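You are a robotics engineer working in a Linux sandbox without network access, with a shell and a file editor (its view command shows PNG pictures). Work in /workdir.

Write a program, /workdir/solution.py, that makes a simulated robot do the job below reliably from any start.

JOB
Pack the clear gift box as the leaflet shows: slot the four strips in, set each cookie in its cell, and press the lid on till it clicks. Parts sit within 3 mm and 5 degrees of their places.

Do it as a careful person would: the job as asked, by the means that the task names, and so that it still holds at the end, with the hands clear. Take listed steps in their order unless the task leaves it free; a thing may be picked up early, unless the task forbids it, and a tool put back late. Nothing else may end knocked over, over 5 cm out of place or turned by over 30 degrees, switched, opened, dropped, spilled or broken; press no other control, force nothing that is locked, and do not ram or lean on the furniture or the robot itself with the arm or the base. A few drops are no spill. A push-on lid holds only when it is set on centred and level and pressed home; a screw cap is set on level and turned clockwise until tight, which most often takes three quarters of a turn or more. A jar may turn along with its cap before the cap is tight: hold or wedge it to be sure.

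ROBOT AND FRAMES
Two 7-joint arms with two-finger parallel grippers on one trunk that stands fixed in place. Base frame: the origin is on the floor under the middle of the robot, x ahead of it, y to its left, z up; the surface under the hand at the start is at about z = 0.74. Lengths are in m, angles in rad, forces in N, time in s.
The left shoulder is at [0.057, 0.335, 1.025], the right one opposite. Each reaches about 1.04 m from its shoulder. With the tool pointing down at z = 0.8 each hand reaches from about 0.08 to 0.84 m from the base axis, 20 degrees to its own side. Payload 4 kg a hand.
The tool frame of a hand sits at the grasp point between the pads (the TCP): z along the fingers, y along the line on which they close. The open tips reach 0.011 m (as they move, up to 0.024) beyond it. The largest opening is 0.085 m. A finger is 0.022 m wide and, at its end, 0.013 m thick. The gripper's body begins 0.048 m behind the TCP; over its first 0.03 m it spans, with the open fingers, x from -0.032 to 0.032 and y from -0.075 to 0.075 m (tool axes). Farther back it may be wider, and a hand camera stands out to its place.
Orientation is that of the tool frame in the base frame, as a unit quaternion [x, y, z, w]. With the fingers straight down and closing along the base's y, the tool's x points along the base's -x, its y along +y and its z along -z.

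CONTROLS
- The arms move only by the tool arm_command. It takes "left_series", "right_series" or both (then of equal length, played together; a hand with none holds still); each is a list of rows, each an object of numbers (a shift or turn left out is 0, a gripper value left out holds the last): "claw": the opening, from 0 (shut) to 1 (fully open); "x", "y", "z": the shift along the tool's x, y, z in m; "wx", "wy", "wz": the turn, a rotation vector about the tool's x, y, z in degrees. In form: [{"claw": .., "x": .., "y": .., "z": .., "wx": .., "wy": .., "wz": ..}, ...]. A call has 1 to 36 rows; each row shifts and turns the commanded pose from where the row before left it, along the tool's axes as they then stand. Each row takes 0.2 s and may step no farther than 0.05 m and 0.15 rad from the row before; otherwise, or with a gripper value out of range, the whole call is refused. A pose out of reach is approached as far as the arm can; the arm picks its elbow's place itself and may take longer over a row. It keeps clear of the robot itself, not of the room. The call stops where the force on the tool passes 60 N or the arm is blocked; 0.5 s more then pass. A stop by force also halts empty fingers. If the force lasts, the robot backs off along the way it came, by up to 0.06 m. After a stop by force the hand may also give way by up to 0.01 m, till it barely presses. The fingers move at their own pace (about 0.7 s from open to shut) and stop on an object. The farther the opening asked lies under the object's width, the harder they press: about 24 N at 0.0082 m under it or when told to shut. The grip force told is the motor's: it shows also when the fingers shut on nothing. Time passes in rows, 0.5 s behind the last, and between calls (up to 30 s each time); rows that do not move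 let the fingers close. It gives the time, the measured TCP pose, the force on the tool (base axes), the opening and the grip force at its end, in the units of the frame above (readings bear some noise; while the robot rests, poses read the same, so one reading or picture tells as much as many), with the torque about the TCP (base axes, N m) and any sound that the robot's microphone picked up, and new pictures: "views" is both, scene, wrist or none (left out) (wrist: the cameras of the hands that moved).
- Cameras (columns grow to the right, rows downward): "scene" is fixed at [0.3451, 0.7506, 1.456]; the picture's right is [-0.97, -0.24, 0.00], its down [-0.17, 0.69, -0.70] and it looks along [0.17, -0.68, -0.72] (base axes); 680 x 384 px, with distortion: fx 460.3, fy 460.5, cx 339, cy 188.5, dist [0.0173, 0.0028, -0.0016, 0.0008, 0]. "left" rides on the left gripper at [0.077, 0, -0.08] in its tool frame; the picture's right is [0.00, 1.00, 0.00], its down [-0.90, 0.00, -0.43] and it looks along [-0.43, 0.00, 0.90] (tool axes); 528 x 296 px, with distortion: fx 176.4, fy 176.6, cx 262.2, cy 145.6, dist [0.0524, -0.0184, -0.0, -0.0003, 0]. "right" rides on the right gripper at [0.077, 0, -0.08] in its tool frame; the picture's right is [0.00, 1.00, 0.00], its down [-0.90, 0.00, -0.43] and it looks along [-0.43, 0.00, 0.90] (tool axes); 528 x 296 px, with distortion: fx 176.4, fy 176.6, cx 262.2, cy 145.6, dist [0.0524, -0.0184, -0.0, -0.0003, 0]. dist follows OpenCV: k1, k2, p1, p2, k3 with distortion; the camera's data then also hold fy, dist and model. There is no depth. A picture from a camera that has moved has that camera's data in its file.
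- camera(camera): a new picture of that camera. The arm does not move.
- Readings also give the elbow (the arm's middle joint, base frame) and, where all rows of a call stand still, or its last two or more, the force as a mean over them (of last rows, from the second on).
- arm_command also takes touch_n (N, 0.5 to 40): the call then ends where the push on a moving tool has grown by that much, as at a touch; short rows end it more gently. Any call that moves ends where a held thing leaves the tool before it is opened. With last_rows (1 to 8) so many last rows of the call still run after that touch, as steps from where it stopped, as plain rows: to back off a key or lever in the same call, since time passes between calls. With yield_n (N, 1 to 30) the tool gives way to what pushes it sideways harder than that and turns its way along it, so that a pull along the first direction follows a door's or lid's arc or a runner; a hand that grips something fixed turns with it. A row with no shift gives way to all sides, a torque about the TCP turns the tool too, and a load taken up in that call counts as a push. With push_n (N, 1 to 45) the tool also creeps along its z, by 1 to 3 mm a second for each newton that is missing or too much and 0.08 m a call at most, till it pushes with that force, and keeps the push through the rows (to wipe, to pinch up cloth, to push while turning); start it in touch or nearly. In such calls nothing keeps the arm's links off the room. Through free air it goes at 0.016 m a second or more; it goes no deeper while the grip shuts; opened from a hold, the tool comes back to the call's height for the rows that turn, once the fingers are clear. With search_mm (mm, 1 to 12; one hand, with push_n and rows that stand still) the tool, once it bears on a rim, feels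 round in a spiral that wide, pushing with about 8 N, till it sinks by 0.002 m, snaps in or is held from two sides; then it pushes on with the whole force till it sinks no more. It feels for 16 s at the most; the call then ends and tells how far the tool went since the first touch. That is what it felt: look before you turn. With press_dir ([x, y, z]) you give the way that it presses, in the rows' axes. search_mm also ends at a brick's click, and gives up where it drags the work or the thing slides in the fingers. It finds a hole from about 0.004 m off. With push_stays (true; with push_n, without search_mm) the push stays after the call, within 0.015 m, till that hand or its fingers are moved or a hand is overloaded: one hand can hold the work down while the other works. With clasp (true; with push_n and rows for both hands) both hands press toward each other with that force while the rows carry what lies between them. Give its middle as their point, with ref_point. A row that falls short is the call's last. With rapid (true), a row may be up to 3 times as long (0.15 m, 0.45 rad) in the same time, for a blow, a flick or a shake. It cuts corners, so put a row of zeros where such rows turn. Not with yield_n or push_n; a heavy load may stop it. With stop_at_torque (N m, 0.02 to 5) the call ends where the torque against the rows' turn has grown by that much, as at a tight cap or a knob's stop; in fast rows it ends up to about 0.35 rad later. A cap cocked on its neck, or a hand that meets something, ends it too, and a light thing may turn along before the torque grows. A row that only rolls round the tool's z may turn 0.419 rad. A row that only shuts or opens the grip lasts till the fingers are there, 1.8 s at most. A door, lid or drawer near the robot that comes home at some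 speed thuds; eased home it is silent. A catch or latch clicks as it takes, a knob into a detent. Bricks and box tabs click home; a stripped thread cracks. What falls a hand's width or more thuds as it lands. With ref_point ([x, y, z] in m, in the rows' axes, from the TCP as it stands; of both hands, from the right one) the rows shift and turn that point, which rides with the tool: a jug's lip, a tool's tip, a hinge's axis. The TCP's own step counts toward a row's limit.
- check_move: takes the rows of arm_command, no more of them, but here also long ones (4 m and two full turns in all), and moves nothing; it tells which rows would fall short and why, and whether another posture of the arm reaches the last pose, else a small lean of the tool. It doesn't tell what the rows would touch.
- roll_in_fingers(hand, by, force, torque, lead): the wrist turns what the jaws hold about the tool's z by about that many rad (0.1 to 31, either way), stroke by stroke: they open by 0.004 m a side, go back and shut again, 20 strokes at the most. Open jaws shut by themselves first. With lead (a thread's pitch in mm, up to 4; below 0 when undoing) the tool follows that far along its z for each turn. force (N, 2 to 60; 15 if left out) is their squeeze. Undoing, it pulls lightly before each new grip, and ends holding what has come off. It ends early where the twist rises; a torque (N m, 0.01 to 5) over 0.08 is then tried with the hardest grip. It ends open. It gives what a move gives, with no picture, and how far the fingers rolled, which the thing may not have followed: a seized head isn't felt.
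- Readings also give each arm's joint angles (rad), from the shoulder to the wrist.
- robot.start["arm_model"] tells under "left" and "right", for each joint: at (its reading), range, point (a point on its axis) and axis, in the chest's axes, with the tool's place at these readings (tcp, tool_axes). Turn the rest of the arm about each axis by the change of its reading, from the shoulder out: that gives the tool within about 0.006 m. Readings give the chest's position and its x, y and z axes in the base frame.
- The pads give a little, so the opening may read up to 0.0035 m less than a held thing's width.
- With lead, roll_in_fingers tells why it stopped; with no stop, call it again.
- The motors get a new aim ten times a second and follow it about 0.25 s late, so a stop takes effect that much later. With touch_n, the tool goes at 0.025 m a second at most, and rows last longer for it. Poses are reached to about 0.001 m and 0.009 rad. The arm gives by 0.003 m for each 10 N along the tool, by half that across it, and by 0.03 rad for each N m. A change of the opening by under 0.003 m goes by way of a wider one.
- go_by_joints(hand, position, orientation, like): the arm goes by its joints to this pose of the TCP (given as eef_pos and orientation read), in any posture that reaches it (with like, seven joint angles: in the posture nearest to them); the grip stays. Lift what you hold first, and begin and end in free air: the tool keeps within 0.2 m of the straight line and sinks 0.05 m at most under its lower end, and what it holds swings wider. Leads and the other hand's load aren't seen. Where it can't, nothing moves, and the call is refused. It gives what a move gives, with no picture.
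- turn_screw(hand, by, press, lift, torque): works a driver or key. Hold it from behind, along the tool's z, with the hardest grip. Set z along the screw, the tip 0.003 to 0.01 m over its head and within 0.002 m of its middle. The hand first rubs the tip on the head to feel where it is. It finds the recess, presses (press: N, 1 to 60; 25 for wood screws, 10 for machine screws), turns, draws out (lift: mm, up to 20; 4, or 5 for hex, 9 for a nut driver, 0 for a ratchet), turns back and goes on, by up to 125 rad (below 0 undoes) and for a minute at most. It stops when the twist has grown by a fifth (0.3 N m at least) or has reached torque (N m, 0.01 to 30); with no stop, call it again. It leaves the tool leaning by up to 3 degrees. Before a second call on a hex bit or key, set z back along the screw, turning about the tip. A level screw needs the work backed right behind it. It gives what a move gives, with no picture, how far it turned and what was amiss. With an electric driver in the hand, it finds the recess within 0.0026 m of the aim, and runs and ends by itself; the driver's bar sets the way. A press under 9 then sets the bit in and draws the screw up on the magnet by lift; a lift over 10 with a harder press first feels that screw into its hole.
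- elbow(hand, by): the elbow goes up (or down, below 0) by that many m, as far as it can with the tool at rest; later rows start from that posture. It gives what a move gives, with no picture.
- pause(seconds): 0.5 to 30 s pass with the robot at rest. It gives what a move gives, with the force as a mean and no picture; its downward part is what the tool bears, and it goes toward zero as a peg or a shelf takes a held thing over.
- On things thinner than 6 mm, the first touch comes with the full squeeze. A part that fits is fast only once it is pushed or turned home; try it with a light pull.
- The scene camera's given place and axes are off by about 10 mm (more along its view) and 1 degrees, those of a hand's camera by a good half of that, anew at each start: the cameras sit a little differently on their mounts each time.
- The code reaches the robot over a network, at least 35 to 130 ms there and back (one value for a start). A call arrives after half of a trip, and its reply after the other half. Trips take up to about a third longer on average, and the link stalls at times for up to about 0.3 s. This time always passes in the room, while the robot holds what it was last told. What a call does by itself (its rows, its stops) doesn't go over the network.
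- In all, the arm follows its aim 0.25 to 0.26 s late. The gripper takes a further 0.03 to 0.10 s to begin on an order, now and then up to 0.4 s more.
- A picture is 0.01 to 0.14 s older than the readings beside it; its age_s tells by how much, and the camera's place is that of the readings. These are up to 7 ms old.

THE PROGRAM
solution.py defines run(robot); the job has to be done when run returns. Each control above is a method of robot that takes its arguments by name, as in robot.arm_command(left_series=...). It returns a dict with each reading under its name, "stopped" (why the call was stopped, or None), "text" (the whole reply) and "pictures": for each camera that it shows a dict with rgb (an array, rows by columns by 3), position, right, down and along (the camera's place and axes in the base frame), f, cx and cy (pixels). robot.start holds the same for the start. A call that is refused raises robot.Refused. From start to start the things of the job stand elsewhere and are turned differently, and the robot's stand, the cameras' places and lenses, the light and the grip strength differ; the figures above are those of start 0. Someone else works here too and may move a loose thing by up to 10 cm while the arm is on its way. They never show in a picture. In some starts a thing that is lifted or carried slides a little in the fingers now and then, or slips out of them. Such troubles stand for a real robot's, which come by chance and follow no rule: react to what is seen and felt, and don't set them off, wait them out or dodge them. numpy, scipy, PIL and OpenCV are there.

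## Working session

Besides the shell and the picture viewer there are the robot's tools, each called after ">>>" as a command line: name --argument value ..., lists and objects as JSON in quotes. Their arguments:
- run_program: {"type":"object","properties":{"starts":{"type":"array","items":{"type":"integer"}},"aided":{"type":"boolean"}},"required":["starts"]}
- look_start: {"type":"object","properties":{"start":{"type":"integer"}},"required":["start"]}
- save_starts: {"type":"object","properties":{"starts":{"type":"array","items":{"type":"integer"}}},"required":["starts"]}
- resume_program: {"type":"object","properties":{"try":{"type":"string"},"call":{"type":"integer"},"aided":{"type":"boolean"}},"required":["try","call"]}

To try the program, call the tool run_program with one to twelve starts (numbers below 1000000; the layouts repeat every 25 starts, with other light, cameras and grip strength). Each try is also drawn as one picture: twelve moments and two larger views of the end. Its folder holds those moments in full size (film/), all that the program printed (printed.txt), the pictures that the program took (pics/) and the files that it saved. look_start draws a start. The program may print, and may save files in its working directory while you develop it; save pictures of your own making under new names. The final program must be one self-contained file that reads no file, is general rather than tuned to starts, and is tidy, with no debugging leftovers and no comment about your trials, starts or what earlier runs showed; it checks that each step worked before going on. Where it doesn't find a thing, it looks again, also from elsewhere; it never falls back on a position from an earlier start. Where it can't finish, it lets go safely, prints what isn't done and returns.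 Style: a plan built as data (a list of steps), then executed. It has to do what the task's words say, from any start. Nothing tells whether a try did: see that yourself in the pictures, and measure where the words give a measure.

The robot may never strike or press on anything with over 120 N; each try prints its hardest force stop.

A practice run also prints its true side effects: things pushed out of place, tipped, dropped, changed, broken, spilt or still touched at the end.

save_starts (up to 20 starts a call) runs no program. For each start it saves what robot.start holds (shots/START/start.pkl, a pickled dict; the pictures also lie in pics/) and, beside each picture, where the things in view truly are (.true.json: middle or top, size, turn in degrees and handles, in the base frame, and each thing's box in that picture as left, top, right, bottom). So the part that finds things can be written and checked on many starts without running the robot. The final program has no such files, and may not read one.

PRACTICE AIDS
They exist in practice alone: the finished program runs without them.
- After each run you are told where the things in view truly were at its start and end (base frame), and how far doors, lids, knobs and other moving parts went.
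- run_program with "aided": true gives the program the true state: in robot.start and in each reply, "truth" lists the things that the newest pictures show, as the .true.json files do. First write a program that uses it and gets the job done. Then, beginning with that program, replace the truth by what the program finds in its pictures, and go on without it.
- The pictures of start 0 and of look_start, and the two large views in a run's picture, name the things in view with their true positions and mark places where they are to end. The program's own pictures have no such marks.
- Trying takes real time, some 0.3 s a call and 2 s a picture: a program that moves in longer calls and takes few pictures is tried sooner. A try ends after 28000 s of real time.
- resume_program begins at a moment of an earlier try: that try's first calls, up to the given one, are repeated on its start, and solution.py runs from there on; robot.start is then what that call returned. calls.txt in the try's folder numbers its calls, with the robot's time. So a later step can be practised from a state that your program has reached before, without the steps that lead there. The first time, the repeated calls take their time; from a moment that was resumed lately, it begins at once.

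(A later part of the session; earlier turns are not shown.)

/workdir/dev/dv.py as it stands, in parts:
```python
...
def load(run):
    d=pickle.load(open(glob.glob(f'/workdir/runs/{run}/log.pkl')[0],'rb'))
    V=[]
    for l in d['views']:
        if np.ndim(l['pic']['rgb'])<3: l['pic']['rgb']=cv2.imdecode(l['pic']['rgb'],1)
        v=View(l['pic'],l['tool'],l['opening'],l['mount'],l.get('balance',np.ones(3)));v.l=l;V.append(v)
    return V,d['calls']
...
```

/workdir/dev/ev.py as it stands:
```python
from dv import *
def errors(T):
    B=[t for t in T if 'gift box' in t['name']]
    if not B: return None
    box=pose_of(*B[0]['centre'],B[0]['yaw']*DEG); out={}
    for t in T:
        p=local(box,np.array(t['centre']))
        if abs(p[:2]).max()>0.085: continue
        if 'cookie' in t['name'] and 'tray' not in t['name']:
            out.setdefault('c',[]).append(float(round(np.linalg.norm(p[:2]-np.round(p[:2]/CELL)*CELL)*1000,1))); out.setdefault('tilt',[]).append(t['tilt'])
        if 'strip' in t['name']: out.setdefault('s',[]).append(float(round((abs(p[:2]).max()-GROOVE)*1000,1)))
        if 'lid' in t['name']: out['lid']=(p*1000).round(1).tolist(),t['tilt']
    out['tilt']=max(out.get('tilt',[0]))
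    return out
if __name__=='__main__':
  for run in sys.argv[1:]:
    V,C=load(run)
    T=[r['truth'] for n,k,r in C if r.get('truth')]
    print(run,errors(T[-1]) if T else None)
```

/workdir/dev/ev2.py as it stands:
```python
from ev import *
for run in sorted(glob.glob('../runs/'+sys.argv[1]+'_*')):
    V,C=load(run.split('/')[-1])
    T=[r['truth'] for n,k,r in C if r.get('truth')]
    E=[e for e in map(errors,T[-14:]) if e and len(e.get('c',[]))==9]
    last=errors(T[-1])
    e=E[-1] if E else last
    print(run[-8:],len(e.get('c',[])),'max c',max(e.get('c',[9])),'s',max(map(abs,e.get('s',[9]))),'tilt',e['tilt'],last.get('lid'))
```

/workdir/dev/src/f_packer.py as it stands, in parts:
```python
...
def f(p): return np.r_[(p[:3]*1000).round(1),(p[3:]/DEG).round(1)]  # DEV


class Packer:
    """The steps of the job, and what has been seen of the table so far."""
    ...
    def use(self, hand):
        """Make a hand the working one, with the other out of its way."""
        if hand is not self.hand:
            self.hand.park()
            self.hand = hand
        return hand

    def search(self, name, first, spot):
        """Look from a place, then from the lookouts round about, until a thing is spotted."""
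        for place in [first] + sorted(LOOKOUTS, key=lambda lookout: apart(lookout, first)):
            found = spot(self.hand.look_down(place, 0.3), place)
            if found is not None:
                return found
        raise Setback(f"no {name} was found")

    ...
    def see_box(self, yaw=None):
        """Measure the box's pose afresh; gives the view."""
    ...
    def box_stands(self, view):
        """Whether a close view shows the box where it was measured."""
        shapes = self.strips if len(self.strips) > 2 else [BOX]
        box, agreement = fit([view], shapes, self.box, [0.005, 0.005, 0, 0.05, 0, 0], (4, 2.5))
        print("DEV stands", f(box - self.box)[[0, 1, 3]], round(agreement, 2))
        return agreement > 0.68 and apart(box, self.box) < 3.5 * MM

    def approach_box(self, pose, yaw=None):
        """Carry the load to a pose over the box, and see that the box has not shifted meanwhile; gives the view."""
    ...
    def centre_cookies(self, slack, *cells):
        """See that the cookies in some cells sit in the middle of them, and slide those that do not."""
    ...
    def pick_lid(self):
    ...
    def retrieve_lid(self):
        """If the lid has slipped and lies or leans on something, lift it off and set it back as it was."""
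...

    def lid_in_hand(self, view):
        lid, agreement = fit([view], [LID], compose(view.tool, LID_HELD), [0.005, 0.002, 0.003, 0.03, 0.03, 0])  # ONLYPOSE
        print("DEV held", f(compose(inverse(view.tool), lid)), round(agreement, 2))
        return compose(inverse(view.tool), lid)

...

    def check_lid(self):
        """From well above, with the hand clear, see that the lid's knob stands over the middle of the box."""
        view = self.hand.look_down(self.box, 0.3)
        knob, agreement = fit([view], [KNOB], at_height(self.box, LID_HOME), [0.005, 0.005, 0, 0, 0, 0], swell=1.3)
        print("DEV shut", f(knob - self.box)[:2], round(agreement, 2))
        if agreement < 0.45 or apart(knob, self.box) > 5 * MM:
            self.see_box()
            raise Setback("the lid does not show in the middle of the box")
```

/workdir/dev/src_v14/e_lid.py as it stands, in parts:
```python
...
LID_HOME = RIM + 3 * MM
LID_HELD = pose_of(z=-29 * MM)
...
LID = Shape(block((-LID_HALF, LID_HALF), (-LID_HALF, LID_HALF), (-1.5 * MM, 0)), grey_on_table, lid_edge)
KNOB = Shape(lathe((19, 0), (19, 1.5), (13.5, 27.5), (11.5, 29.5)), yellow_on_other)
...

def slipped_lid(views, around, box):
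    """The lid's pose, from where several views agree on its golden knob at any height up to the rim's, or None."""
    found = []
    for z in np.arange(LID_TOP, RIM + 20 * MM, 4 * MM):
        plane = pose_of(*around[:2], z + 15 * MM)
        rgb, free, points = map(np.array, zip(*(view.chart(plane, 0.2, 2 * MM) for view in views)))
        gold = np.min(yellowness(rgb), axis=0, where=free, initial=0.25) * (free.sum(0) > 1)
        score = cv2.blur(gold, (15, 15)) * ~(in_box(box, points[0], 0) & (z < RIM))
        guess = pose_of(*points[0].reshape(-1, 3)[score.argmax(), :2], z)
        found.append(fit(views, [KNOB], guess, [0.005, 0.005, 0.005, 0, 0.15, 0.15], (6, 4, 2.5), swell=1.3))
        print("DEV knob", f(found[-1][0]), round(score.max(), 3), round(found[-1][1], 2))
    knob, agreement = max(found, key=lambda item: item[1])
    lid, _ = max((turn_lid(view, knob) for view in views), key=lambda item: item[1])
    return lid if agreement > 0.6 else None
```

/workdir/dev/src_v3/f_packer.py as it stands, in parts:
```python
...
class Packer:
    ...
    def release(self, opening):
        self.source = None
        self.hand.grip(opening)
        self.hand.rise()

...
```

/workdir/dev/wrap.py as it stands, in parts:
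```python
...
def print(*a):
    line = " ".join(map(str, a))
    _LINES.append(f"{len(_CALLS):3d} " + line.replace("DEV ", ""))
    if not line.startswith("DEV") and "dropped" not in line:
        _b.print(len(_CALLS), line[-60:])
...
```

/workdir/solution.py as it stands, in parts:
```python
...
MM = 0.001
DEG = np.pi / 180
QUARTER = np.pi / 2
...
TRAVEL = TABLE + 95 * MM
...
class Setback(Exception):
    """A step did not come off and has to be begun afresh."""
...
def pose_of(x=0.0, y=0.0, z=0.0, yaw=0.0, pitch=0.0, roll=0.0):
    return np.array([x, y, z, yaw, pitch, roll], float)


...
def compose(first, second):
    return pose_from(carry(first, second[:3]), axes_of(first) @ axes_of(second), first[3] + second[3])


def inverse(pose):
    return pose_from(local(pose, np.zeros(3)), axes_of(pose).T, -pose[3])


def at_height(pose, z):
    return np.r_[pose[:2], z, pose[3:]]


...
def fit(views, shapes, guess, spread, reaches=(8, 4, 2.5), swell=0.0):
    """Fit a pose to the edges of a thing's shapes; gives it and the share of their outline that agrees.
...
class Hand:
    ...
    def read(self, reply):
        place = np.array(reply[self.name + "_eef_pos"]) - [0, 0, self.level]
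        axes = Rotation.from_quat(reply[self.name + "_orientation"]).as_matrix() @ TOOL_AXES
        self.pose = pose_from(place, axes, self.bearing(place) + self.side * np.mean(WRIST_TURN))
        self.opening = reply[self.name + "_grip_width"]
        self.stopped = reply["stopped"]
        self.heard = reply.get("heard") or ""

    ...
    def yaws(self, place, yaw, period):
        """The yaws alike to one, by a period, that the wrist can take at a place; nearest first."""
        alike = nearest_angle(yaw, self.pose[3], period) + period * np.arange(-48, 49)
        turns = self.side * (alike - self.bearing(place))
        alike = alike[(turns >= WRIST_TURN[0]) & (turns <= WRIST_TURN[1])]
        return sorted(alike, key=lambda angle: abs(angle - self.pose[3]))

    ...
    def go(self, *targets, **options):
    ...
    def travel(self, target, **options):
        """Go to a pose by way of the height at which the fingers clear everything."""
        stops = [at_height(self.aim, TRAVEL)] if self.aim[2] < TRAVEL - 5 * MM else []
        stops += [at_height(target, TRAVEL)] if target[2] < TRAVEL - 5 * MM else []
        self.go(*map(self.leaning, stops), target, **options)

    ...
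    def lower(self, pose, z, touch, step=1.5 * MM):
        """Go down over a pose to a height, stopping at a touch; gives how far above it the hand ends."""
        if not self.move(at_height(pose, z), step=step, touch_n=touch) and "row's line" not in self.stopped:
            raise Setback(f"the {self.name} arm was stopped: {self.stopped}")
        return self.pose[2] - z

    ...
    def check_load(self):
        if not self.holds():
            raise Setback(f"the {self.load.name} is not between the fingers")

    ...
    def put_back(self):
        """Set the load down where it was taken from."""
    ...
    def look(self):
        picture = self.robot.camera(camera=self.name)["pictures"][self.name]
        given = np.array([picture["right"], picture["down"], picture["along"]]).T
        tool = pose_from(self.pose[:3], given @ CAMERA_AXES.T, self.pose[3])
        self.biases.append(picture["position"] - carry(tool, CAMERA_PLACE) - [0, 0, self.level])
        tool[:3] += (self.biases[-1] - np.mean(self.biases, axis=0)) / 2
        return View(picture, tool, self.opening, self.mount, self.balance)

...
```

```bash
cd /workdir/dev; python - <<'EOF'
p='src/f_packer.py'; t=open(p).read()
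a=t.index('    def lid_in_hand'); b=t.index('    def check_lid')
t=t[:a]+'''    def seat_lid(self, view):
        """Lower the lid from over the box and press until it clicks; False if it does not go on."""
        hand = self.hand
        home = compose(at_height(hand.facing_square(self.box), LID_HOME), inverse(lid_in_hand(view)))
'''+t[b:]
t=open(p).read()
t=t[:a]+'''    def press_home(self, home):
        """Lower the lid and press until it clicks; False if it rests on the rim or stays silent."""
        hand = self.hand
        hand.go(at_height(home, home[2] + 13 * MM), step=0.01)
        gap = hand.lower(home, home[2] - 3 * MM, touch=3, step=MM) - 3 * MM
        print("DEV lid touch", f(hand.pose - home), hand.heard)
        if gap > 4.5 * MM:
            return False
        for force in (22, 30, 40):
            hand.lower(home, hand.aim[2] - 20 * MM, touch=force, step=MM)
            print("DEV lid press", force, f(hand.pose - home), hand.force, hand.heard)
            if "snap" in hand.heard:
                return True
        return False

    def press_lid(self, slack, *cells):
        """Put the lid on the box; if it has been there before, see first that no cookie has shifted."""
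        hand = self.left
        if not hand.load:
            if self.lid is not None:
                self.retrieve_lid()
                self.centre_cookies(slack, *cells)
            self.use(hand)
            self.see_box()
            self.pick_lid()
        seat = pose_of(*self.box[:2], LID_HOME, hand.yaws(self.box, self.box[3], QUARTER)[0])
        held = lid_in_hand(self.approach_box(at_height(seat, TRAVEL)))
        if held is None or not self.press_home(compose(seat, inverse(held))):
            hand.put_back()
            raise Setback("the lid does not go on")
        hand.release(45 * MM)

'''+t[b:]
open(p,'w').write(t)
p='src/e_lid.py'; t=open(p).read()
t=t.replace('''def slipped_lid(''','''def lid_in_hand(view):
    """The pose in the hand of the lid, which may have slid down or turned between the fingers; None if unclear."""
    guess = compose(view.tool, LID_HELD - pose_of(z=4 * MM))
    knob = fit([view], [KNOB], guess, [0, 0, 0.008, 0, 0, 0], (14, 8, 4, 2.5), swell=1.3)[0]
    fits = [fit([view], [LID], compose(knob, pose_of(yaw=turn * DEG)), [0.002, 0, 0.002, 0.03, 0.02, 0], (5, 2.5))
            for turn in (0, 4, -4, 8, -8)]
    lid, agreement = max(fits, key=lambda item: item[1])
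    print("DEV held", f(compose(inverse(view.tool), lid)), round(agreement, 2))
    return compose(inverse(view.tool), lid) if agreement > 0.35 else None


def slipped_lid(''')
open(p,'w').write(t)
EOF
cat > liddrop3.py <<'EOF'


# ---- experiment: a wrong box pose with the lid in hand, then a wrong pose of the lid in the hand
_pick, _held, _seen = Packer.pick_lid, lid_in_hand, []
def _picking(self):
    _pick(self)
    if not _seen:
        _seen.append(1)
        rng = np.random.default_rng(int(abs(self.box[0]) * 1e6))
        turn, length = rng.uniform(0, 6.28), rng.choice([0.03, 0.06, 0.1])
        self.box = self.box + pose_of(length * np.cos(turn), length * np.sin(turn), 0, rng.uniform(-0.2, 0.2))
        print("SHIFT", length)
def lid_in_hand(view):
    held = _held(view)
    if len(_seen) == 1:
        _seen.append(2)
        print("SKEW")
        return held + pose_of(5 * MM, 0, 0, 5 * DEG)
    return held
Packer.pick_lid = _picking
EOF
python mkfinal.py /tmp/chk.py; cat src/*.py liddrop3.py wrap.py > ../solution.py
```

```text
undefined set()
never read {None, '_', '__init__'}
unused in top_edge {'eye'}
unused in top_and_ends {'eye'}
unused in lid_edge {'eye'}
1495 lines; over 120: 0 max 120
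```

>>> run_program --starts '[542,260,105,306,307,308]' --aided true

```text
start 542: the program ran to its end; ended at 953 s after 421 calls; force stops 0; side effects: none; picture: runs/061_start542/film.png
truly, at the start (base frame, m): clear gift box middle [0.548, 0.077, 0.758], turned 177.0 degrees; red divider strip middle [0.675, 0.171, 0.76], turned -86.0 degrees; red divider strip middle [0.708, 0.173, 0.76], turned -86.0 degrees; red divider strip middle [0.741, 0.176, 0.76], turned -86.0 degrees; red divider strip middle [0.774, 0.178, 0.76], turned -86.0 degrees; white sugar cookie middle [0.495, -0.192, 0.757], turned -77.0 degrees; yellow pineapple cookie middle [0.611, -0.119, 0.757], turned 19.0 degrees; yellow pineapple cookie middle [0.417, -0.198, 0.753], turned 86.0 degrees; yellow pineapple cookie middle [0.666, -0.289, 0.753], turned 88.0 degrees; yellow pineapple cookie middle [0.509, -0.295, 0.753], turned 90.0 degrees; brown cocoa cookie middle [0.607, -0.193, 0.757], turned -32.0 degrees; brown cocoa cookie middle [0.829, -0.21, 0.753], turned 157.0 degrees; brown cocoa cookie middle [0.774, 0.015, 0.753], turned -33.0 degrees; brown cocoa cookie middle [0.675, -0.035, 0.753], turned -21.0 degrees; clear square lid middle [0.526, 0.294, 0.76], turned -120.0 degrees; yellow fluted disc middle [0.497, -0.381, 0.761], turned -90.0 degrees
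truly, at the end (base frame, m): clear gift box middle [0.55, 0.077, 0.758], turned 177.0 degrees; red divider strip middle [0.576, 0.075, 0.756], turned -93.0 degrees; red divider strip middle [0.523, 0.078, 0.756], turned -93.0 degrees; red divider strip middle [0.552, 0.103, 0.756], turned -3.0 degrees; red divider strip middle [0.548, 0.05, 0.756], turned -3.0 degrees; white sugar cookie middle [0.549, 0.077, 0.757], turned -80.0 degrees; yellow pineapple cookie middle [0.546, 0.024, 0.757], turned 22.0 degrees; yellow pineapple cookie middle [0.553, 0.129, 0.757], turned 0.0 degrees; yellow pineapple cookie middle [0.498, 0.079, 0.757], turned 85.0 degrees; yellow pineapple cookie middle [0.602, 0.073, 0.757], turned 131.0 degrees; brown cocoa cookie middle [0.606, 0.126, 0.757], turned -30.0 degrees; brown cocoa cookie middle [0.499, 0.133, 0.757], turned 153.0 degrees; brown cocoa cookie middle [0.492, 0.027, 0.757], turned -35.0 degrees; brown cocoa cookie middle [0.601, 0.021, 0.757], turned -27.0 degrees; clear square lid middle [0.535, 0.308, 0.76], turned -131.0 degrees; cocoa dough round middle [0.488, 0.514, 0.758], turned -90.0 degrees
294 SHIFT 0.06
316 press the lid on: no box was found
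340 press the lid on: no box was found
364 press the lid on: no box was found
390 press the lid on: no box was found
416 press the lid on: no box was found
421 Not done: press the lid on; check the lid

start 260: the program ran to its end; ended at 853 s after 385 calls; force stops 0; side effects: none; picture: runs/061_start260/film.png
truly, at the start (base frame, m): clear gift box middle [0.469, 0.145, 0.758], turned 169.0 degrees; red divider strip middle [0.647, 0.21, 0.76], turned -82.0 degrees; red divider strip middle [0.679, 0.215, 0.76], turned -82.0 degrees; red divider strip middle [0.712, 0.22, 0.76], turned -82.0 degrees; red divider strip middle [0.745, 0.224, 0.76], turned -82.0 degrees; white sugar cookie middle [0.631, 0.063, 0.753], turned 63.0 degrees; yellow pineapple cookie middle [0.371, -0.046, 0.753], turned -52.0 degrees; yellow pineapple cookie middle [0.475, -0.071, 0.757], turned 96.0 degrees; yellow pineapple cookie middle [0.433, -0.184, 0.753], turned 121.0 degrees; yellow pineapple cookie middle [0.681, -0.028, 0.757], turned 26.0 degrees; brown cocoa cookie middle [0.748, -0.173, 0.753], turned 120.0 degrees; brown cocoa cookie middle [0.526, -0.169, 0.753], turned 112.0 degrees; brown cocoa cookie middle [0.554, -0.061, 0.757], turned -141.0 degrees; brown cocoa cookie middle [0.676, -0.189, 0.753], turned 29.0 degrees; clear square lid middle [0.464, 0.364, 0.76], turned 81.0 degrees; blue grooved ring middle [0.533, -0.281, 0.765], turned -90.0 degrees
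truly, at the end (base frame, m): clear gift box middle [0.469, 0.144, 0.758], turned 169.0 degrees; red divider strip middle [0.443, 0.149, 0.756], turned -101.0 degrees; red divider strip middle [0.495, 0.139, 0.756], turned -101.0 degrees; red divider strip middle [0.475, 0.17, 0.756], turned -11.0 degrees; red divider strip middle [0.464, 0.118, 0.756], turned -11.0 degrees; white sugar cookie middle [0.468, 0.144, 0.757], turned 63.0 degrees; yellow pineapple cookie middle [0.481, 0.196, 0.757], turned -134.0 degrees; yellow pineapple cookie middle [0.521, 0.134, 0.757], turned 51.0 degrees; brown cocoa cookie middle [0.511, 0.082, 0.757], turned 115.0 degrees; brown cocoa cookie middle [0.531, 0.185, 0.757], turned -134.0 degrees; clear square lid middle [0.464, 0.365, 0.76], turned 88.0 degrees; green dotted ring middle [0.447, -0.453, 0.765], turned -90.0 degrees; yellow fluted disc middle [0.447, -0.367, 0.761], turned -90.0 degrees; white guide ring middle [0.533, -0.453, 0.761], turned -90.0 degrees; yellow fluted disc middle [0.533, -0.367, 0.761], turned -90.0 degrees; yellow fluted disc middle [0.447, -0.281, 0.761], turned -90.0 degrees
260 SHIFT 0.1
284 press the lid on: no box was found
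308 press the lid on: no box was found
332 press the lid on: no box was found
356 press the lid on: no box was found
380 press the lid on: no box was found
385 Not done: press the lid on; check the lid

start 105: the program ran to its end; ended at 891 s after 393 calls; force stops 0; side effects: none; picture: runs/061_start105/film.png
truly, at the start (base frame, m): 
truly, at the end (base frame, m): clear gift box middle [0.355, 0.077, 0.758], turned -91.0 degrees; red divider strip middle [0.328, 0.077, 0.756], turned -91.0 degrees; red divider strip middle [0.381, 0.076, 0.756], turned -91.0 degrees; red divider strip middle [0.355, 0.103, 0.756], turned 179.0 degrees; red divider strip middle [0.354, 0.05, 0.756], turned 179.0 degrees; white sugar cookie middle [0.355, 0.077, 0.757], turned 147.0 degrees; yellow pineapple cookie middle [0.407, 0.075, 0.757], turned 12.0 degrees; yellow pineapple cookie middle [0.357, 0.13, 0.757], turned -14.0 degrees; yellow pineapple cookie middle [0.303, 0.079, 0.757], turned 14.0 degrees; yellow pineapple cookie middle [0.354, 0.023, 0.757], turned 69.0 degrees; brown cocoa cookie middle [0.304, 0.132, 0.757], turned 104.0 degrees; brown cocoa cookie middle [0.41, 0.129, 0.757], turned -148.0 degrees; brown cocoa cookie middle [0.301, 0.025, 0.757], turned 7.0 degrees; brown cocoa cookie middle [0.407, 0.022, 0.757], turned 115.0 degrees; clear square lid middle [0.381, 0.341, 0.76], turned -129.0 degrees; green dotted ring middle [0.347, -0.503, 0.765], turned -90.0 degrees
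50 ng left the tool; the commanded pose is now the measured one
278 SHIFT 0.1
300 press the lid on: no box was found
322 press the lid on: no box was found
344 press the lid on: no box was found
366 press the lid on: no box was found
388 press the lid on: no box was found
393 Not done: press the lid on; check the lid

start 306: the program ran to its end; ended at 924 s after 421 calls; force stops 0; side effects: none; picture: runs/061_start306/film.png
truly, at the start (base frame, m): 
truly, at the end (base frame, m): 
0  the arms into posture: it found no way there; nothing moved
219 ell (-1, 1): the brown cookie is no longer where it was seen
295 SHIFT 0.1
319 press the lid on: no box was found
343 press the lid on: no box was found
367 press the lid on: no box was found
391 press the lid on: no box was found
415 press the lid on: no box was found
420 Not done: press the lid on; check the lid

start 307: the program ran to its end; ended at 951 s after 421 calls; force stops 0; side effects: none; picture: runs/061_start307/film.png
truly, at the start (base frame, m): clear gift box middle [0.482, 0.073, 0.758], turned -4.0 degrees; red divider strip middle [0.616, 0.188, 0.76], turned -92.0 degrees; red divider strip middle [0.649, 0.187, 0.76], turned -92.0 degrees; red divider strip middle [0.682, 0.185, 0.76], turned -92.0 degrees; red divider strip middle [0.715, 0.184, 0.76], turned -92.0 degrees; white sugar cookie middle [0.66, -0.305, 0.753], turned -69.0 degrees; yellow pineapple cookie middle [0.395, -0.257, 0.753], turned 90.0 degrees; yellow pineapple cookie middle [0.61, -0.023, 0.753], turned 151.0 degrees; yellow pineapple cookie middle [0.416, -0.111, 0.757], turned 172.0 degrees; yellow pineapple cookie middle [0.707, -0.045, 0.753], turned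 -79.0 degrees; brown cocoa cookie middle [0.531, -0.296, 0.753], turned 105.0 degrees; brown cocoa cookie middle [0.464, -0.303, 0.753], turned -178.0 degrees; brown cocoa cookie middle [0.498, -0.127, 0.757], turned 121.0 degrees; brown cocoa cookie middle [0.762, -0.023, 0.753], turned 98.0 degrees; clear square lid middle [0.495, 0.29, 0.76], turned -90.0 degrees; wooden strip rack middle [0.665, 0.186, 0.749], turned -92.0 degrees
truly, at the end (base frame, m): clear gift box middle [0.432, 0.031, 0.758], turned -5.0 degrees; red divider strip middle [0.406, 0.033, 0.756], turned -95.0 degrees; red divider strip middle [0.434, 0.057, 0.756], turned -5.0 degrees; red divider strip middle [0.43, 0.005, 0.756], turned -5.0 degrees; yellow pineapple cookie middle [0.485, 0.025, 0.757], turned 63.0 degrees; yellow pineapple cookie middle [0.427, -0.023, 0.757], turned -70.0 degrees; brown cocoa cookie middle [0.374, -0.018, 0.757], turned -179.0 degrees; brown cocoa cookie middle [0.479, -0.027, 0.757], turned 111.0 degrees; brown cocoa cookie middle [0.489, 0.079, 0.757], turned 101.0 degrees; clear square lid middle [0.603, 0.32, 0.769], turned -55.0 degrees; yellow fluted disc middle [0.447, -0.467, 0.761], turned -90.0 degrees; yellow fluted disc middle [0.447, -0.381, 0.761], turned -90.0 degrees; green dotted ring middle [0.447, -0.553, 0.765], turned -90.0 degrees; yellow fluted disc middle [0.533, -0.467, 0.761], turned -90.0 degrees; small white board middle [0.513, 0.514, 0.743], turned -90.0 degrees; blue grooved ring middle [0.533, -0.381, 0.765], turned -90.0 degrees
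24 e the right camera on the box: the views of the box disagree
301 SHIFT 0.06
323 press the lid on: no box was found
345 press the lid on: no box was found
369 press the lid on: no box was found
393 press the lid on: no box was found
416 ng left the tool; the commanded pose is now the measured one
421 Not done: press the lid on; check the lid

start 308: the program ran to its end; ended at 928 s after 412 calls; force stops 0; side effects: none; picture: runs/061_start308/film.png
truly, at the start (base frame, m): clear gift box middle [0.372, 0.076, 0.758], turned -98.0 degrees; red divider strip middle [0.55, 0.126, 0.76], turned -86.0 degrees; red divider strip middle [0.583, 0.129, 0.76], turned -86.0 degrees; red divider strip middle [0.616, 0.131, 0.76], turned -86.0 degrees; red divider strip middle [0.649, 0.133, 0.76], turned -86.0 degrees; white sugar cookie middle [0.522, -0.122, 0.757], turned -113.0 degrees; yellow pineapple cookie middle [0.439, -0.279, 0.753], turned 162.0 degrees; yellow pineapple cookie middle [0.35, -0.199, 0.757], turned -153.0 degrees; yellow pineapple cookie middle [0.607, -0.292, 0.753], turned -99.0 degrees; yellow pineapple cookie middle [0.677, -0.163, 0.753], turned 137.0 degrees; brown cocoa cookie middle [0.271, -0.208, 0.753], turned 107.0 degrees; brown cocoa cookie middle [0.524, -0.289, 0.753], turned 119.0 degrees; brown cocoa cookie middle [0.317, -0.276, 0.753], turned -6.0 degrees; brown cocoa cookie middle [0.519, -0.018, 0.753], turned 80.0 degrees; clear square lid middle [0.416, 0.31, 0.76], turned 10.0 degrees; blue grooved ring middle [0.433, -0.381, 0.765], turned -90.0 degrees
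truly, at the end (base frame, m): clear gift box middle [0.373, 0.077, 0.758], turned -98.0 degrees; red divider strip middle [0.347, 0.08, 0.756], turned -98.0 degrees; red divider strip middle [0.4, 0.073, 0.756], turned -98.0 degrees; red divider strip middle [0.377, 0.103, 0.756], turned -8.0 degrees; red divider strip middle [0.369, 0.05, 0.756], turned -8.0 degrees; white sugar cookie middle [0.372, 0.077, 0.757], turned -108.0 degrees; yellow pineapple cookie middle [0.321, 0.084, 0.757], turned -177.0 degrees; yellow pineapple cookie middle [0.427, 0.069, 0.757], turned -85.0 degrees; yellow pineapple cookie middle [0.38, 0.129, 0.757], turned -160.0 degrees; yellow pineapple cookie middle [0.365, 0.025, 0.757], turned 73.0 degrees; brown cocoa cookie middle [0.328, 0.137, 0.757], turned 101.0 degrees; brown cocoa cookie middle [0.418, 0.016, 0.757], turned 123.0 degrees; brown cocoa cookie middle [0.434, 0.122, 0.757], turned -8.0 degrees; brown cocoa cookie middle [0.313, 0.032, 0.757], turned 77.0 degrees; clear square lid middle [0.413, 0.325, 0.76], turned 21.0 degrees; yellow fluted disc middle [0.347, -0.467, 0.761], turned -90.0 degrees
86 ng left the tool; the commanded pose is now the measured one
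297 SHIFT 0.06
319 press the lid on: no box was found
341 press the lid on: no box was found
363 press the lid on: no box was found
385 press the lid on: no box was found
407 press the lid on: no box was found
412 Not done: press the lid on; check the lid
```

```bash
cd /workdir/dev; grep -l "no way there" ../runs/*/printed.txt; head -8 ../runs/061_start306/dev.txt | cut -c1-160; head -8 ../runs/061_start306/calls.txt
python - <<'EOF'
import glob,re,numpy as np,pickle
rows=[]
for fn in sorted(glob.glob('/workdir/runs/0[45]*/dev.txt')):
    L=open(fn).read().splitlines()
    for i,l in enumerate(L):
        if ' grip lid ' in l:
            s=[x for x in L[i+1:i+3] if ' stands ' in x]
            if s: rows.append([float(x) for x in re.search(r'\[([^\]]*)\]',s[0]).group(1).split()]+[float(s[0].split()[-1])])
R=np.array(rows); print(len(R),'offset',np.sort(np.hypot(R[:,0],R[:,1]))[-5:].round(1),'agree',np.sort(R[:,3])[:6])
D=pickle.load(open('/workdir/runs/061_start306/log.pkl','rb'))
for n,k,r in D['calls'][:5]: print(n,{a:b for a,b in k.items() if 'series' not in a},[a for a in k if 'series' in a],r.get('left_eef_pos'),r.get('right_eef_pos'))
S=pickle.load(open(glob.glob('/workdir/shots/*/start.pkl')[0],'rb')); print([k for k in S][:12])
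EOF
```

```text
../runs/061_start306/printed.txt
  0 bring the arms into posture: it found no way there; nothing moved
  7 done bring the arms into posture
  9 spot 0.42 54 0.93
 11 spot 0.57 108 1.0
 25 calib right [408.2  22.4 743.9 -58.7  -0.    0. ] [-0.4 -5.2  1.9  3.9  0.2  2.1] 0.98
 25 balance [1.0337 0.9907 0.9749]
 25 done measure the right camera on the box
 28 spot 0.53 105 1.0
1 0.8 s arm_command
2 13.4 s go_by_joints
3 14.1 s arm_command
4 17.1 s arm_command
5 20.5 s go_by_joints
6 21.2 s arm_command
7 24.4 s arm_command
8 29.3 s arm_command
70 offset [1.  1.1 1.1 1.2 1.3] agree [0.83 0.84 0.86 0.86 0.86 0.87]
arm_command {} ['left_series'] [0.5132, 0.1785, 1.0312] [0.5187, -0.3615, 1.0307]
go_by_joints {'hand': 'right', 'position': [0.52, -0.33, 1.0], 'orientation': [0.7010573846499778, 0.701057384649978, 0.09229595564125723, -0.09229595564125725], 'like': [-0.4, 0.55, -0.7, 1.4, 0.35, 1.4, 1.1]} [] [0.5132, 0.1784, 1.0312] [0.5202, -0.3297, 1.0001]
arm_command {} ['right_series'] [0.5132, 0.1784, 1.0312] [0.5201, -0.3298, 1.0]
arm_command {} ['right_series'] [0.5132, 0.1784, 1.0312] [0.3597, -0.46, 0.9997]
go_by_joints {'hand': 'left', 'position': [0.52, 0.33, 1.0], 'orientation': [-0.7010573846499778, 0.701057384649978, -0.09229595564125723, -0.09229595564125725], 'like': [-0.4, 0.55, -0.7, 1.4, 0.35, 1.4, 1.1]} [] [0.5199, 0.3307, 1.0001] [0.3597, -0.46, 0.9997]
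['stopped', 'text', 'time', 'left_eef_pos', 'left_orientation', 'left_wrist_force', 'left_wrist_torque', 'left_grip_width', 'left_finger_force', 'left_joint angles', 'left_elbow', 'right_eef_pos']
```

```bash
cd /workdir/dev; python - <<'EOF'
p='src/f_packer.py'; t=open(p).read()
a=t.index('    def press_home'); b=t.index('    def check_lid')
t=t[:a]+'''    def press_home(self, home):
        """Lower the lid onto the box and press until it clicks."""
        hand = self.hand
        hand.go(at_height(home, home[2] + 13 * MM), step=0.01)
        gap = hand.lower(home, home[2] - 3 * MM, touch=3, step=MM) - 3 * MM
        print("DEV lid touch", f(hand.pose - home), hand.heard)
        if gap > 4.5 * MM:
            raise Setback("the lid rests on the rim")
        for force in (22, 30, 40):
            hand.lower(home, hand.aim[2] - 20 * MM, touch=force, step=MM)
            print("DEV lid press", force, f(hand.pose - home), hand.force, hand.heard)
            if "snap" in hand.heard:
                return
        raise Setback("the lid does not click")

    def press_lid(self, slack, *cells):
        """Put the lid on; after a setback, begin again with the lid on the table and the cookies checked afresh."""
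        hand = self.left
        if hand.load:
            hand.put_back()
        if self.lid is not None:
            self.retrieve_lid()
            self.centre_cookies(slack, *cells)
        self.use(hand)
        self.see_box()
        self.pick_lid()
        seat = pose_of(*self.box[:2], LID_HOME, hand.yaws(self.box, self.box[3], QUARTER)[0])
        hand.travel(at_height(seat, TRAVEL), step=0.025)
        view = hand.look()
        hand.check_load()
        if not self.box_stands(view):
            raise Setback("the box has shifted")
        self.press_home(compose(seat, inverse(lid_in_hand(view))))
        hand.release(45 * MM)

'''+t[b:]
open(p,'w').write(t)
p='src/e_lid.py'; t=open(p).read()
t=t.replace('''between the fingers; None if unclear."""''','''between the fingers."""')'''[:-2])
t=t.replace('''    return compose(inverse(view.tool), lid) if agreement > 0.35 else None
''','''    if agreement < 0.35:
        raise Setback("the lid does not show clearly in the hand")
    return compose(inverse(view.tool), lid)
''')
open(p,'w').write(t)
EOF
sed -n '/^def lid_in_hand/,/^def slipped/p' src/e_lid.py; python mkfinal.py /tmp/chk.py; cat src/*.py liddrop3.py wrap.py > ../solution.py
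```

```text
def lid_in_hand(view):
    """The pose in the hand of the lid, which may have slid down or turned between the fingers."""
    guess = compose(view.tool, LID_HELD - pose_of(z=4 * MM))
    knob = fit([view], [KNOB], guess, [0, 0, 0.008, 0, 0, 0], (14, 8, 4, 2.5), swell=1.3)[0]
    fits = [fit([view], [LID], compose(knob, pose_of(yaw=turn * DEG)), [0.002, 0, 0.002, 0.03, 0.02, 0], (5, 2.5))
            for turn in (0, 4, -4, 8, -8)]
    lid, agreement = max(fits, key=lambda item: item[1])
    print("DEV held", f(compose(inverse(view.tool), lid)), round(agreement, 2))
    if agreement < 0.35:
        raise Setback("the lid does not show clearly in the hand")
    return compose(inverse(view.tool), lid)


def slipped_lid(views, around, box):
undefined set()
never read {None, '_', '__init__'}
unused in top_edge {'eye'}
unused in top_and_ends {'eye'}
unused in lid_edge {'eye'}
1500 lines; over 120: 0 max 120
```

>>> run_program --starts '[542,260,307,308]' --aided true

```text
start 542: the program ran to its end; ended at 815 s after 372 calls; force stops 0; side effects: none; picture: runs/062_start542/film.png
truly, at the start (base frame, m): clear gift box middle [0.548, 0.077, 0.758], turned 177.0 degrees; red divider strip middle [0.675, 0.171, 0.76], turned -86.0 degrees; red divider strip middle [0.708, 0.173, 0.76], turned -86.0 degrees; red divider strip middle [0.741, 0.176, 0.76], turned -86.0 degrees; red divider strip middle [0.774, 0.178, 0.76], turned -86.0 degrees; white sugar cookie middle [0.495, -0.192, 0.757], turned -77.0 degrees; yellow pineapple cookie middle [0.611, -0.119, 0.757], turned 19.0 degrees; yellow pineapple cookie middle [0.417, -0.198, 0.753], turned 86.0 degrees; yellow pineapple cookie middle [0.666, -0.289, 0.753], turned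 88.0 degrees; yellow pineapple cookie middle [0.509, -0.295, 0.753], turned 90.0 degrees; brown cocoa cookie middle [0.607, -0.193, 0.757], turned -32.0 degrees; brown cocoa cookie middle [0.829, -0.21, 0.753], turned 157.0 degrees; brown cocoa cookie middle [0.774, 0.015, 0.753], turned -33.0 degrees; brown cocoa cookie middle [0.675, -0.035, 0.753], turned -21.0 degrees; clear square lid middle [0.526, 0.294, 0.76], turned -120.0 degrees; yellow fluted disc middle [0.497, -0.381, 0.761], turned -90.0 degrees
truly, at the end (base frame, m): clear gift box middle [0.551, 0.077, 0.758], turned 177.0 degrees; red divider strip middle [0.525, 0.079, 0.756], turned -93.0 degrees; red divider strip middle [0.578, 0.076, 0.756], turned -93.0 degrees; red divider strip middle [0.553, 0.104, 0.756], turned -3.0 degrees; red divider strip middle [0.549, 0.051, 0.756], turned -3.0 degrees; white sugar cookie middle [0.551, 0.079, 0.757], turned -73.0 degrees; yellow pineapple cookie middle [0.548, 0.024, 0.757], turned 22.0 degrees; yellow pineapple cookie middle [0.554, 0.131, 0.757], turned 1.0 degrees; yellow pineapple cookie middle [0.498, 0.08, 0.757], turned 86.0 degrees; yellow pineapple cookie middle [0.604, 0.075, 0.757], turned 130.0 degrees; brown cocoa cookie middle [0.608, 0.128, 0.757], turned -30.0 degrees; brown cocoa cookie middle [0.501, 0.132, 0.757], turned 152.0 degrees; brown cocoa cookie middle [0.494, 0.027, 0.757], turned -35.0 degrees; brown cocoa cookie middle [0.6, 0.022, 0.757], turned -27.0 degrees; clear square lid middle [0.551, 0.077, 0.787], turned -93.0 degrees; wooden strip rack middle [0.727, 0.175, 0.749], turned -86.0 degrees
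104 ng left the tool; the commanded pose is now the measured one
298 SHIFT 0.03
300 press the lid on: the box has shifted
333 SKEW
335 press the lid on: the lid rests on the rim
372 The box is packed and shut.

start 260: the program ran to its end; ended at 747 s after 342 calls; force stops 0; side effects: none; picture: runs/062_start260/film.png
truly, at the start (base frame, m): clear gift box middle [0.469, 0.145, 0.758], turned 169.0 degrees; red divider strip middle [0.647, 0.21, 0.76], turned -82.0 degrees; red divider strip middle [0.679, 0.215, 0.76], turned -82.0 degrees; red divider strip middle [0.712, 0.22, 0.76], turned -82.0 degrees; red divider strip middle [0.745, 0.224, 0.76], turned -82.0 degrees; white sugar cookie middle [0.631, 0.063, 0.753], turned 63.0 degrees; yellow pineapple cookie middle [0.371, -0.046, 0.753], turned -52.0 degrees; yellow pineapple cookie middle [0.475, -0.071, 0.757], turned 96.0 degrees; yellow pineapple cookie middle [0.433, -0.184, 0.753], turned 121.0 degrees; yellow pineapple cookie middle [0.681, -0.028, 0.757], turned 26.0 degrees; brown cocoa cookie middle [0.748, -0.173, 0.753], turned 120.0 degrees; brown cocoa cookie middle [0.526, -0.169, 0.753], turned 112.0 degrees; brown cocoa cookie middle [0.554, -0.061, 0.757], turned -141.0 degrees; brown cocoa cookie middle [0.676, -0.189, 0.753], turned 29.0 degrees; clear square lid middle [0.464, 0.364, 0.76], turned 81.0 degrees; blue grooved ring middle [0.533, -0.281, 0.765], turned -90.0 degrees
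truly, at the end (base frame, m): clear gift box middle [0.47, 0.144, 0.758], turned 169.0 degrees; red divider strip middle [0.444, 0.149, 0.756], turned -101.0 degrees; red divider strip middle [0.496, 0.139, 0.756], turned -101.0 degrees; red divider strip middle [0.475, 0.17, 0.756], turned -11.0 degrees; red divider strip middle [0.465, 0.117, 0.756], turned -11.0 degrees; white sugar cookie middle [0.47, 0.144, 0.757], turned 63.0 degrees; yellow pineapple cookie middle [0.48, 0.196, 0.757], turned -133.0 degrees; yellow pineapple cookie middle [0.417, 0.154, 0.757], turned 129.0 degrees; yellow pineapple cookie middle [0.46, 0.091, 0.757], turned 74.0 degrees; yellow pineapple cookie middle [0.522, 0.133, 0.757], turned 51.0 degrees; brown cocoa cookie middle [0.427, 0.205, 0.757], turned 116.0 degrees; brown cocoa cookie middle [0.41, 0.101, 0.757], turned 113.0 degrees; brown cocoa cookie middle [0.532, 0.187, 0.757], turned -135.0 degrees; brown cocoa cookie middle [0.513, 0.081, 0.757], turned 36.0 degrees; clear square lid middle [0.47, 0.144, 0.787], turned 79.0 degrees; green dotted ring middle [0.447, -0.453, 0.765], turned -90.0 degrees
266 SHIFT 0.06
268 press the lid on: the box has shifted
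303 SKEW
305 press the lid on: the lid rests on the rim
342 The box is packed and shut.

start 307: the program ran to its end; ended at 875 s after 397 calls; force stops 0; side effects: none; picture: runs/062_start307/film.png
truly, at the start (base frame, m): clear gift box middle [0.482, 0.073, 0.758], turned -4.0 degrees; red divider strip middle [0.616, 0.188, 0.76], turned -92.0 degrees; red divider strip middle [0.649, 0.187, 0.76], turned -92.0 degrees; red divider strip middle [0.682, 0.185, 0.76], turned -92.0 degrees; red divider strip middle [0.715, 0.184, 0.76], turned -92.0 degrees; white sugar cookie middle [0.66, -0.305, 0.753], turned -69.0 degrees; yellow pineapple cookie middle [0.395, -0.257, 0.753], turned 90.0 degrees; yellow pineapple cookie middle [0.61, -0.023, 0.753], turned 151.0 degrees; yellow pineapple cookie middle [0.416, -0.111, 0.757], turned 172.0 degrees; yellow pineapple cookie middle [0.707, -0.045, 0.753], turned -79.0 degrees; brown cocoa cookie middle [0.531, -0.296, 0.753], turned 105.0 degrees; brown cocoa cookie middle [0.464, -0.303, 0.753], turned -178.0 degrees; brown cocoa cookie middle [0.498, -0.127, 0.757], turned 121.0 degrees; brown cocoa cookie middle [0.762, -0.023, 0.753], turned 98.0 degrees; clear square lid middle [0.495, 0.29, 0.76], turned -90.0 degrees; wooden strip rack middle [0.665, 0.186, 0.749], turned -92.0 degrees
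truly, at the end (base frame, m): clear gift box middle [0.439, 0.035, 0.758], turned -4.0 degrees; red divider strip middle [0.413, 0.037, 0.756], turned -94.0 degrees; red divider strip middle [0.466, 0.033, 0.756], turned -94.0 degrees; red divider strip middle [0.441, 0.061, 0.756], turned -4.0 degrees; red divider strip middle [0.437, 0.008, 0.756], turned -4.0 degrees; white sugar cookie middle [0.439, 0.035, 0.757], turned -75.0 degrees; yellow pineapple cookie middle [0.493, 0.032, 0.757], turned 62.0 degrees; yellow pineapple cookie middle [0.385, 0.039, 0.757], turned 149.0 degrees; yellow pineapple cookie middle [0.443, 0.087, 0.757], turned -130.0 degrees; yellow pineapple cookie middle [0.436, -0.019, 0.757], turned -62.0 degrees; brown cocoa cookie middle [0.495, 0.084, 0.757], turned 110.0 degrees; brown cocoa cookie middle [0.489, -0.022, 0.757], turned -174.0 degrees; brown cocoa cookie middle [0.388, 0.091, 0.757], turned 118.0 degrees; brown cocoa cookie middle [0.383, -0.014, 0.757], turned 96.0 degrees; clear square lid middle [0.439, 0.035, 0.787], turned -94.0 degrees; yellow fluted disc middle [0.447, -0.467, 0.761], turned -90.0 degrees
24 e the right camera on the box: the views of the box disagree
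321 SHIFT 0.06
323 press the lid on: the box has shifted
358 SKEW
360 press the lid on: the lid rests on the rim
397 The box is packed and shut.

start 308: the program ran to its end; ended at 802 s after 375 calls; force stops 0; side effects: none; picture: runs/062_start308/film.png
truly, at the start (base frame, m): clear gift box middle [0.372, 0.076, 0.758], turned -98.0 degrees; red divider strip middle [0.55, 0.126, 0.76], turned -86.0 degrees; red divider strip middle [0.583, 0.129, 0.76], turned -86.0 degrees; red divider strip middle [0.616, 0.131, 0.76], turned -86.0 degrees; red divider strip middle [0.649, 0.133, 0.76], turned -86.0 degrees; white sugar cookie middle [0.522, -0.122, 0.757], turned -113.0 degrees; yellow pineapple cookie middle [0.439, -0.279, 0.753], turned 162.0 degrees; yellow pineapple cookie middle [0.35, -0.199, 0.757], turned -153.0 degrees; yellow pineapple cookie middle [0.607, -0.292, 0.753], turned -99.0 degrees; yellow pineapple cookie middle [0.677, -0.163, 0.753], turned 137.0 degrees; brown cocoa cookie middle [0.271, -0.208, 0.753], turned 107.0 degrees; brown cocoa cookie middle [0.524, -0.289, 0.753], turned 119.0 degrees; brown cocoa cookie middle [0.317, -0.276, 0.753], turned -6.0 degrees; brown cocoa cookie middle [0.519, -0.018, 0.753], turned 80.0 degrees; clear square lid middle [0.416, 0.31, 0.76], turned 10.0 degrees; blue grooved ring middle [0.433, -0.381, 0.765], turned -90.0 degrees
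truly, at the end (base frame, m): clear gift box middle [0.373, 0.077, 0.758], turned -98.0 degrees; red divider strip middle [0.347, 0.081, 0.756], turned -98.0 degrees; red divider strip middle [0.4, 0.074, 0.756], turned -98.0 degrees; red divider strip middle [0.377, 0.104, 0.756], turned -8.0 degrees; red divider strip middle [0.369, 0.051, 0.756], turned -8.0 degrees; white sugar cookie middle [0.373, 0.077, 0.757], turned -108.0 degrees; yellow pineapple cookie middle [0.321, 0.085, 0.757], turned -160.0 degrees; yellow pineapple cookie middle [0.426, 0.07, 0.757], turned -85.0 degrees; yellow pineapple cookie middle [0.38, 0.129, 0.757], turned -161.0 degrees; yellow pineapple cookie middle [0.365, 0.025, 0.757], turned 74.0 degrees; brown cocoa cookie middle [0.328, 0.137, 0.757], turned 102.0 degrees; brown cocoa cookie middle [0.418, 0.017, 0.757], turned 119.0 degrees; brown cocoa cookie middle [0.433, 0.122, 0.757], turned -7.0 degrees; brown cocoa cookie middle [0.313, 0.032, 0.757], turned 94.0 degrees; clear square lid middle [0.373, 0.077, 0.787], turned -8.0 degrees; yellow fluted disc middle [0.347, -0.467, 0.761], turned -90.0 degrees
158 ng left the tool; the commanded pose is now the measured one
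293 SHIFT 0.1
295 press the lid on: the box has shifted
336 SKEW
338 press the lid on: the lid rests on the rim
375 The box is packed and shut.
```

```bash
cd /workdir/dev; python ev2.py 062 | cut -c1-120; python mkfinal.py; cp ../solution.py final_v15.py; cp -r src src_v15; grep -n -i "DEV\|truth\|open(\|pickle\|debug\|trial" ../solution.py
```

```text
start260 9 max c 2.6 s 0.9 tilt 0 ([0.0, 0.0, 29.0], 0)
start307 9 max c 1.8 s 0.5 tilt 0 ([0.0, 0.0, 29.0], 0)
start308 9 max c 1.0 s 0.7 tilt 0 ([0.0, 0.0, 29.0], 0)
start542 9 max c 2.0 s 0.5 tilt 0 ([0.0, 0.0, 29.0], 0)
undefined set()
never read {None, '_', '__init__'}
unused in top_edge {'eye'}
unused in top_and_ends {'eye'}
unused in lid_edge {'eye'}
1500 lines; over 120: 0 max 120
```

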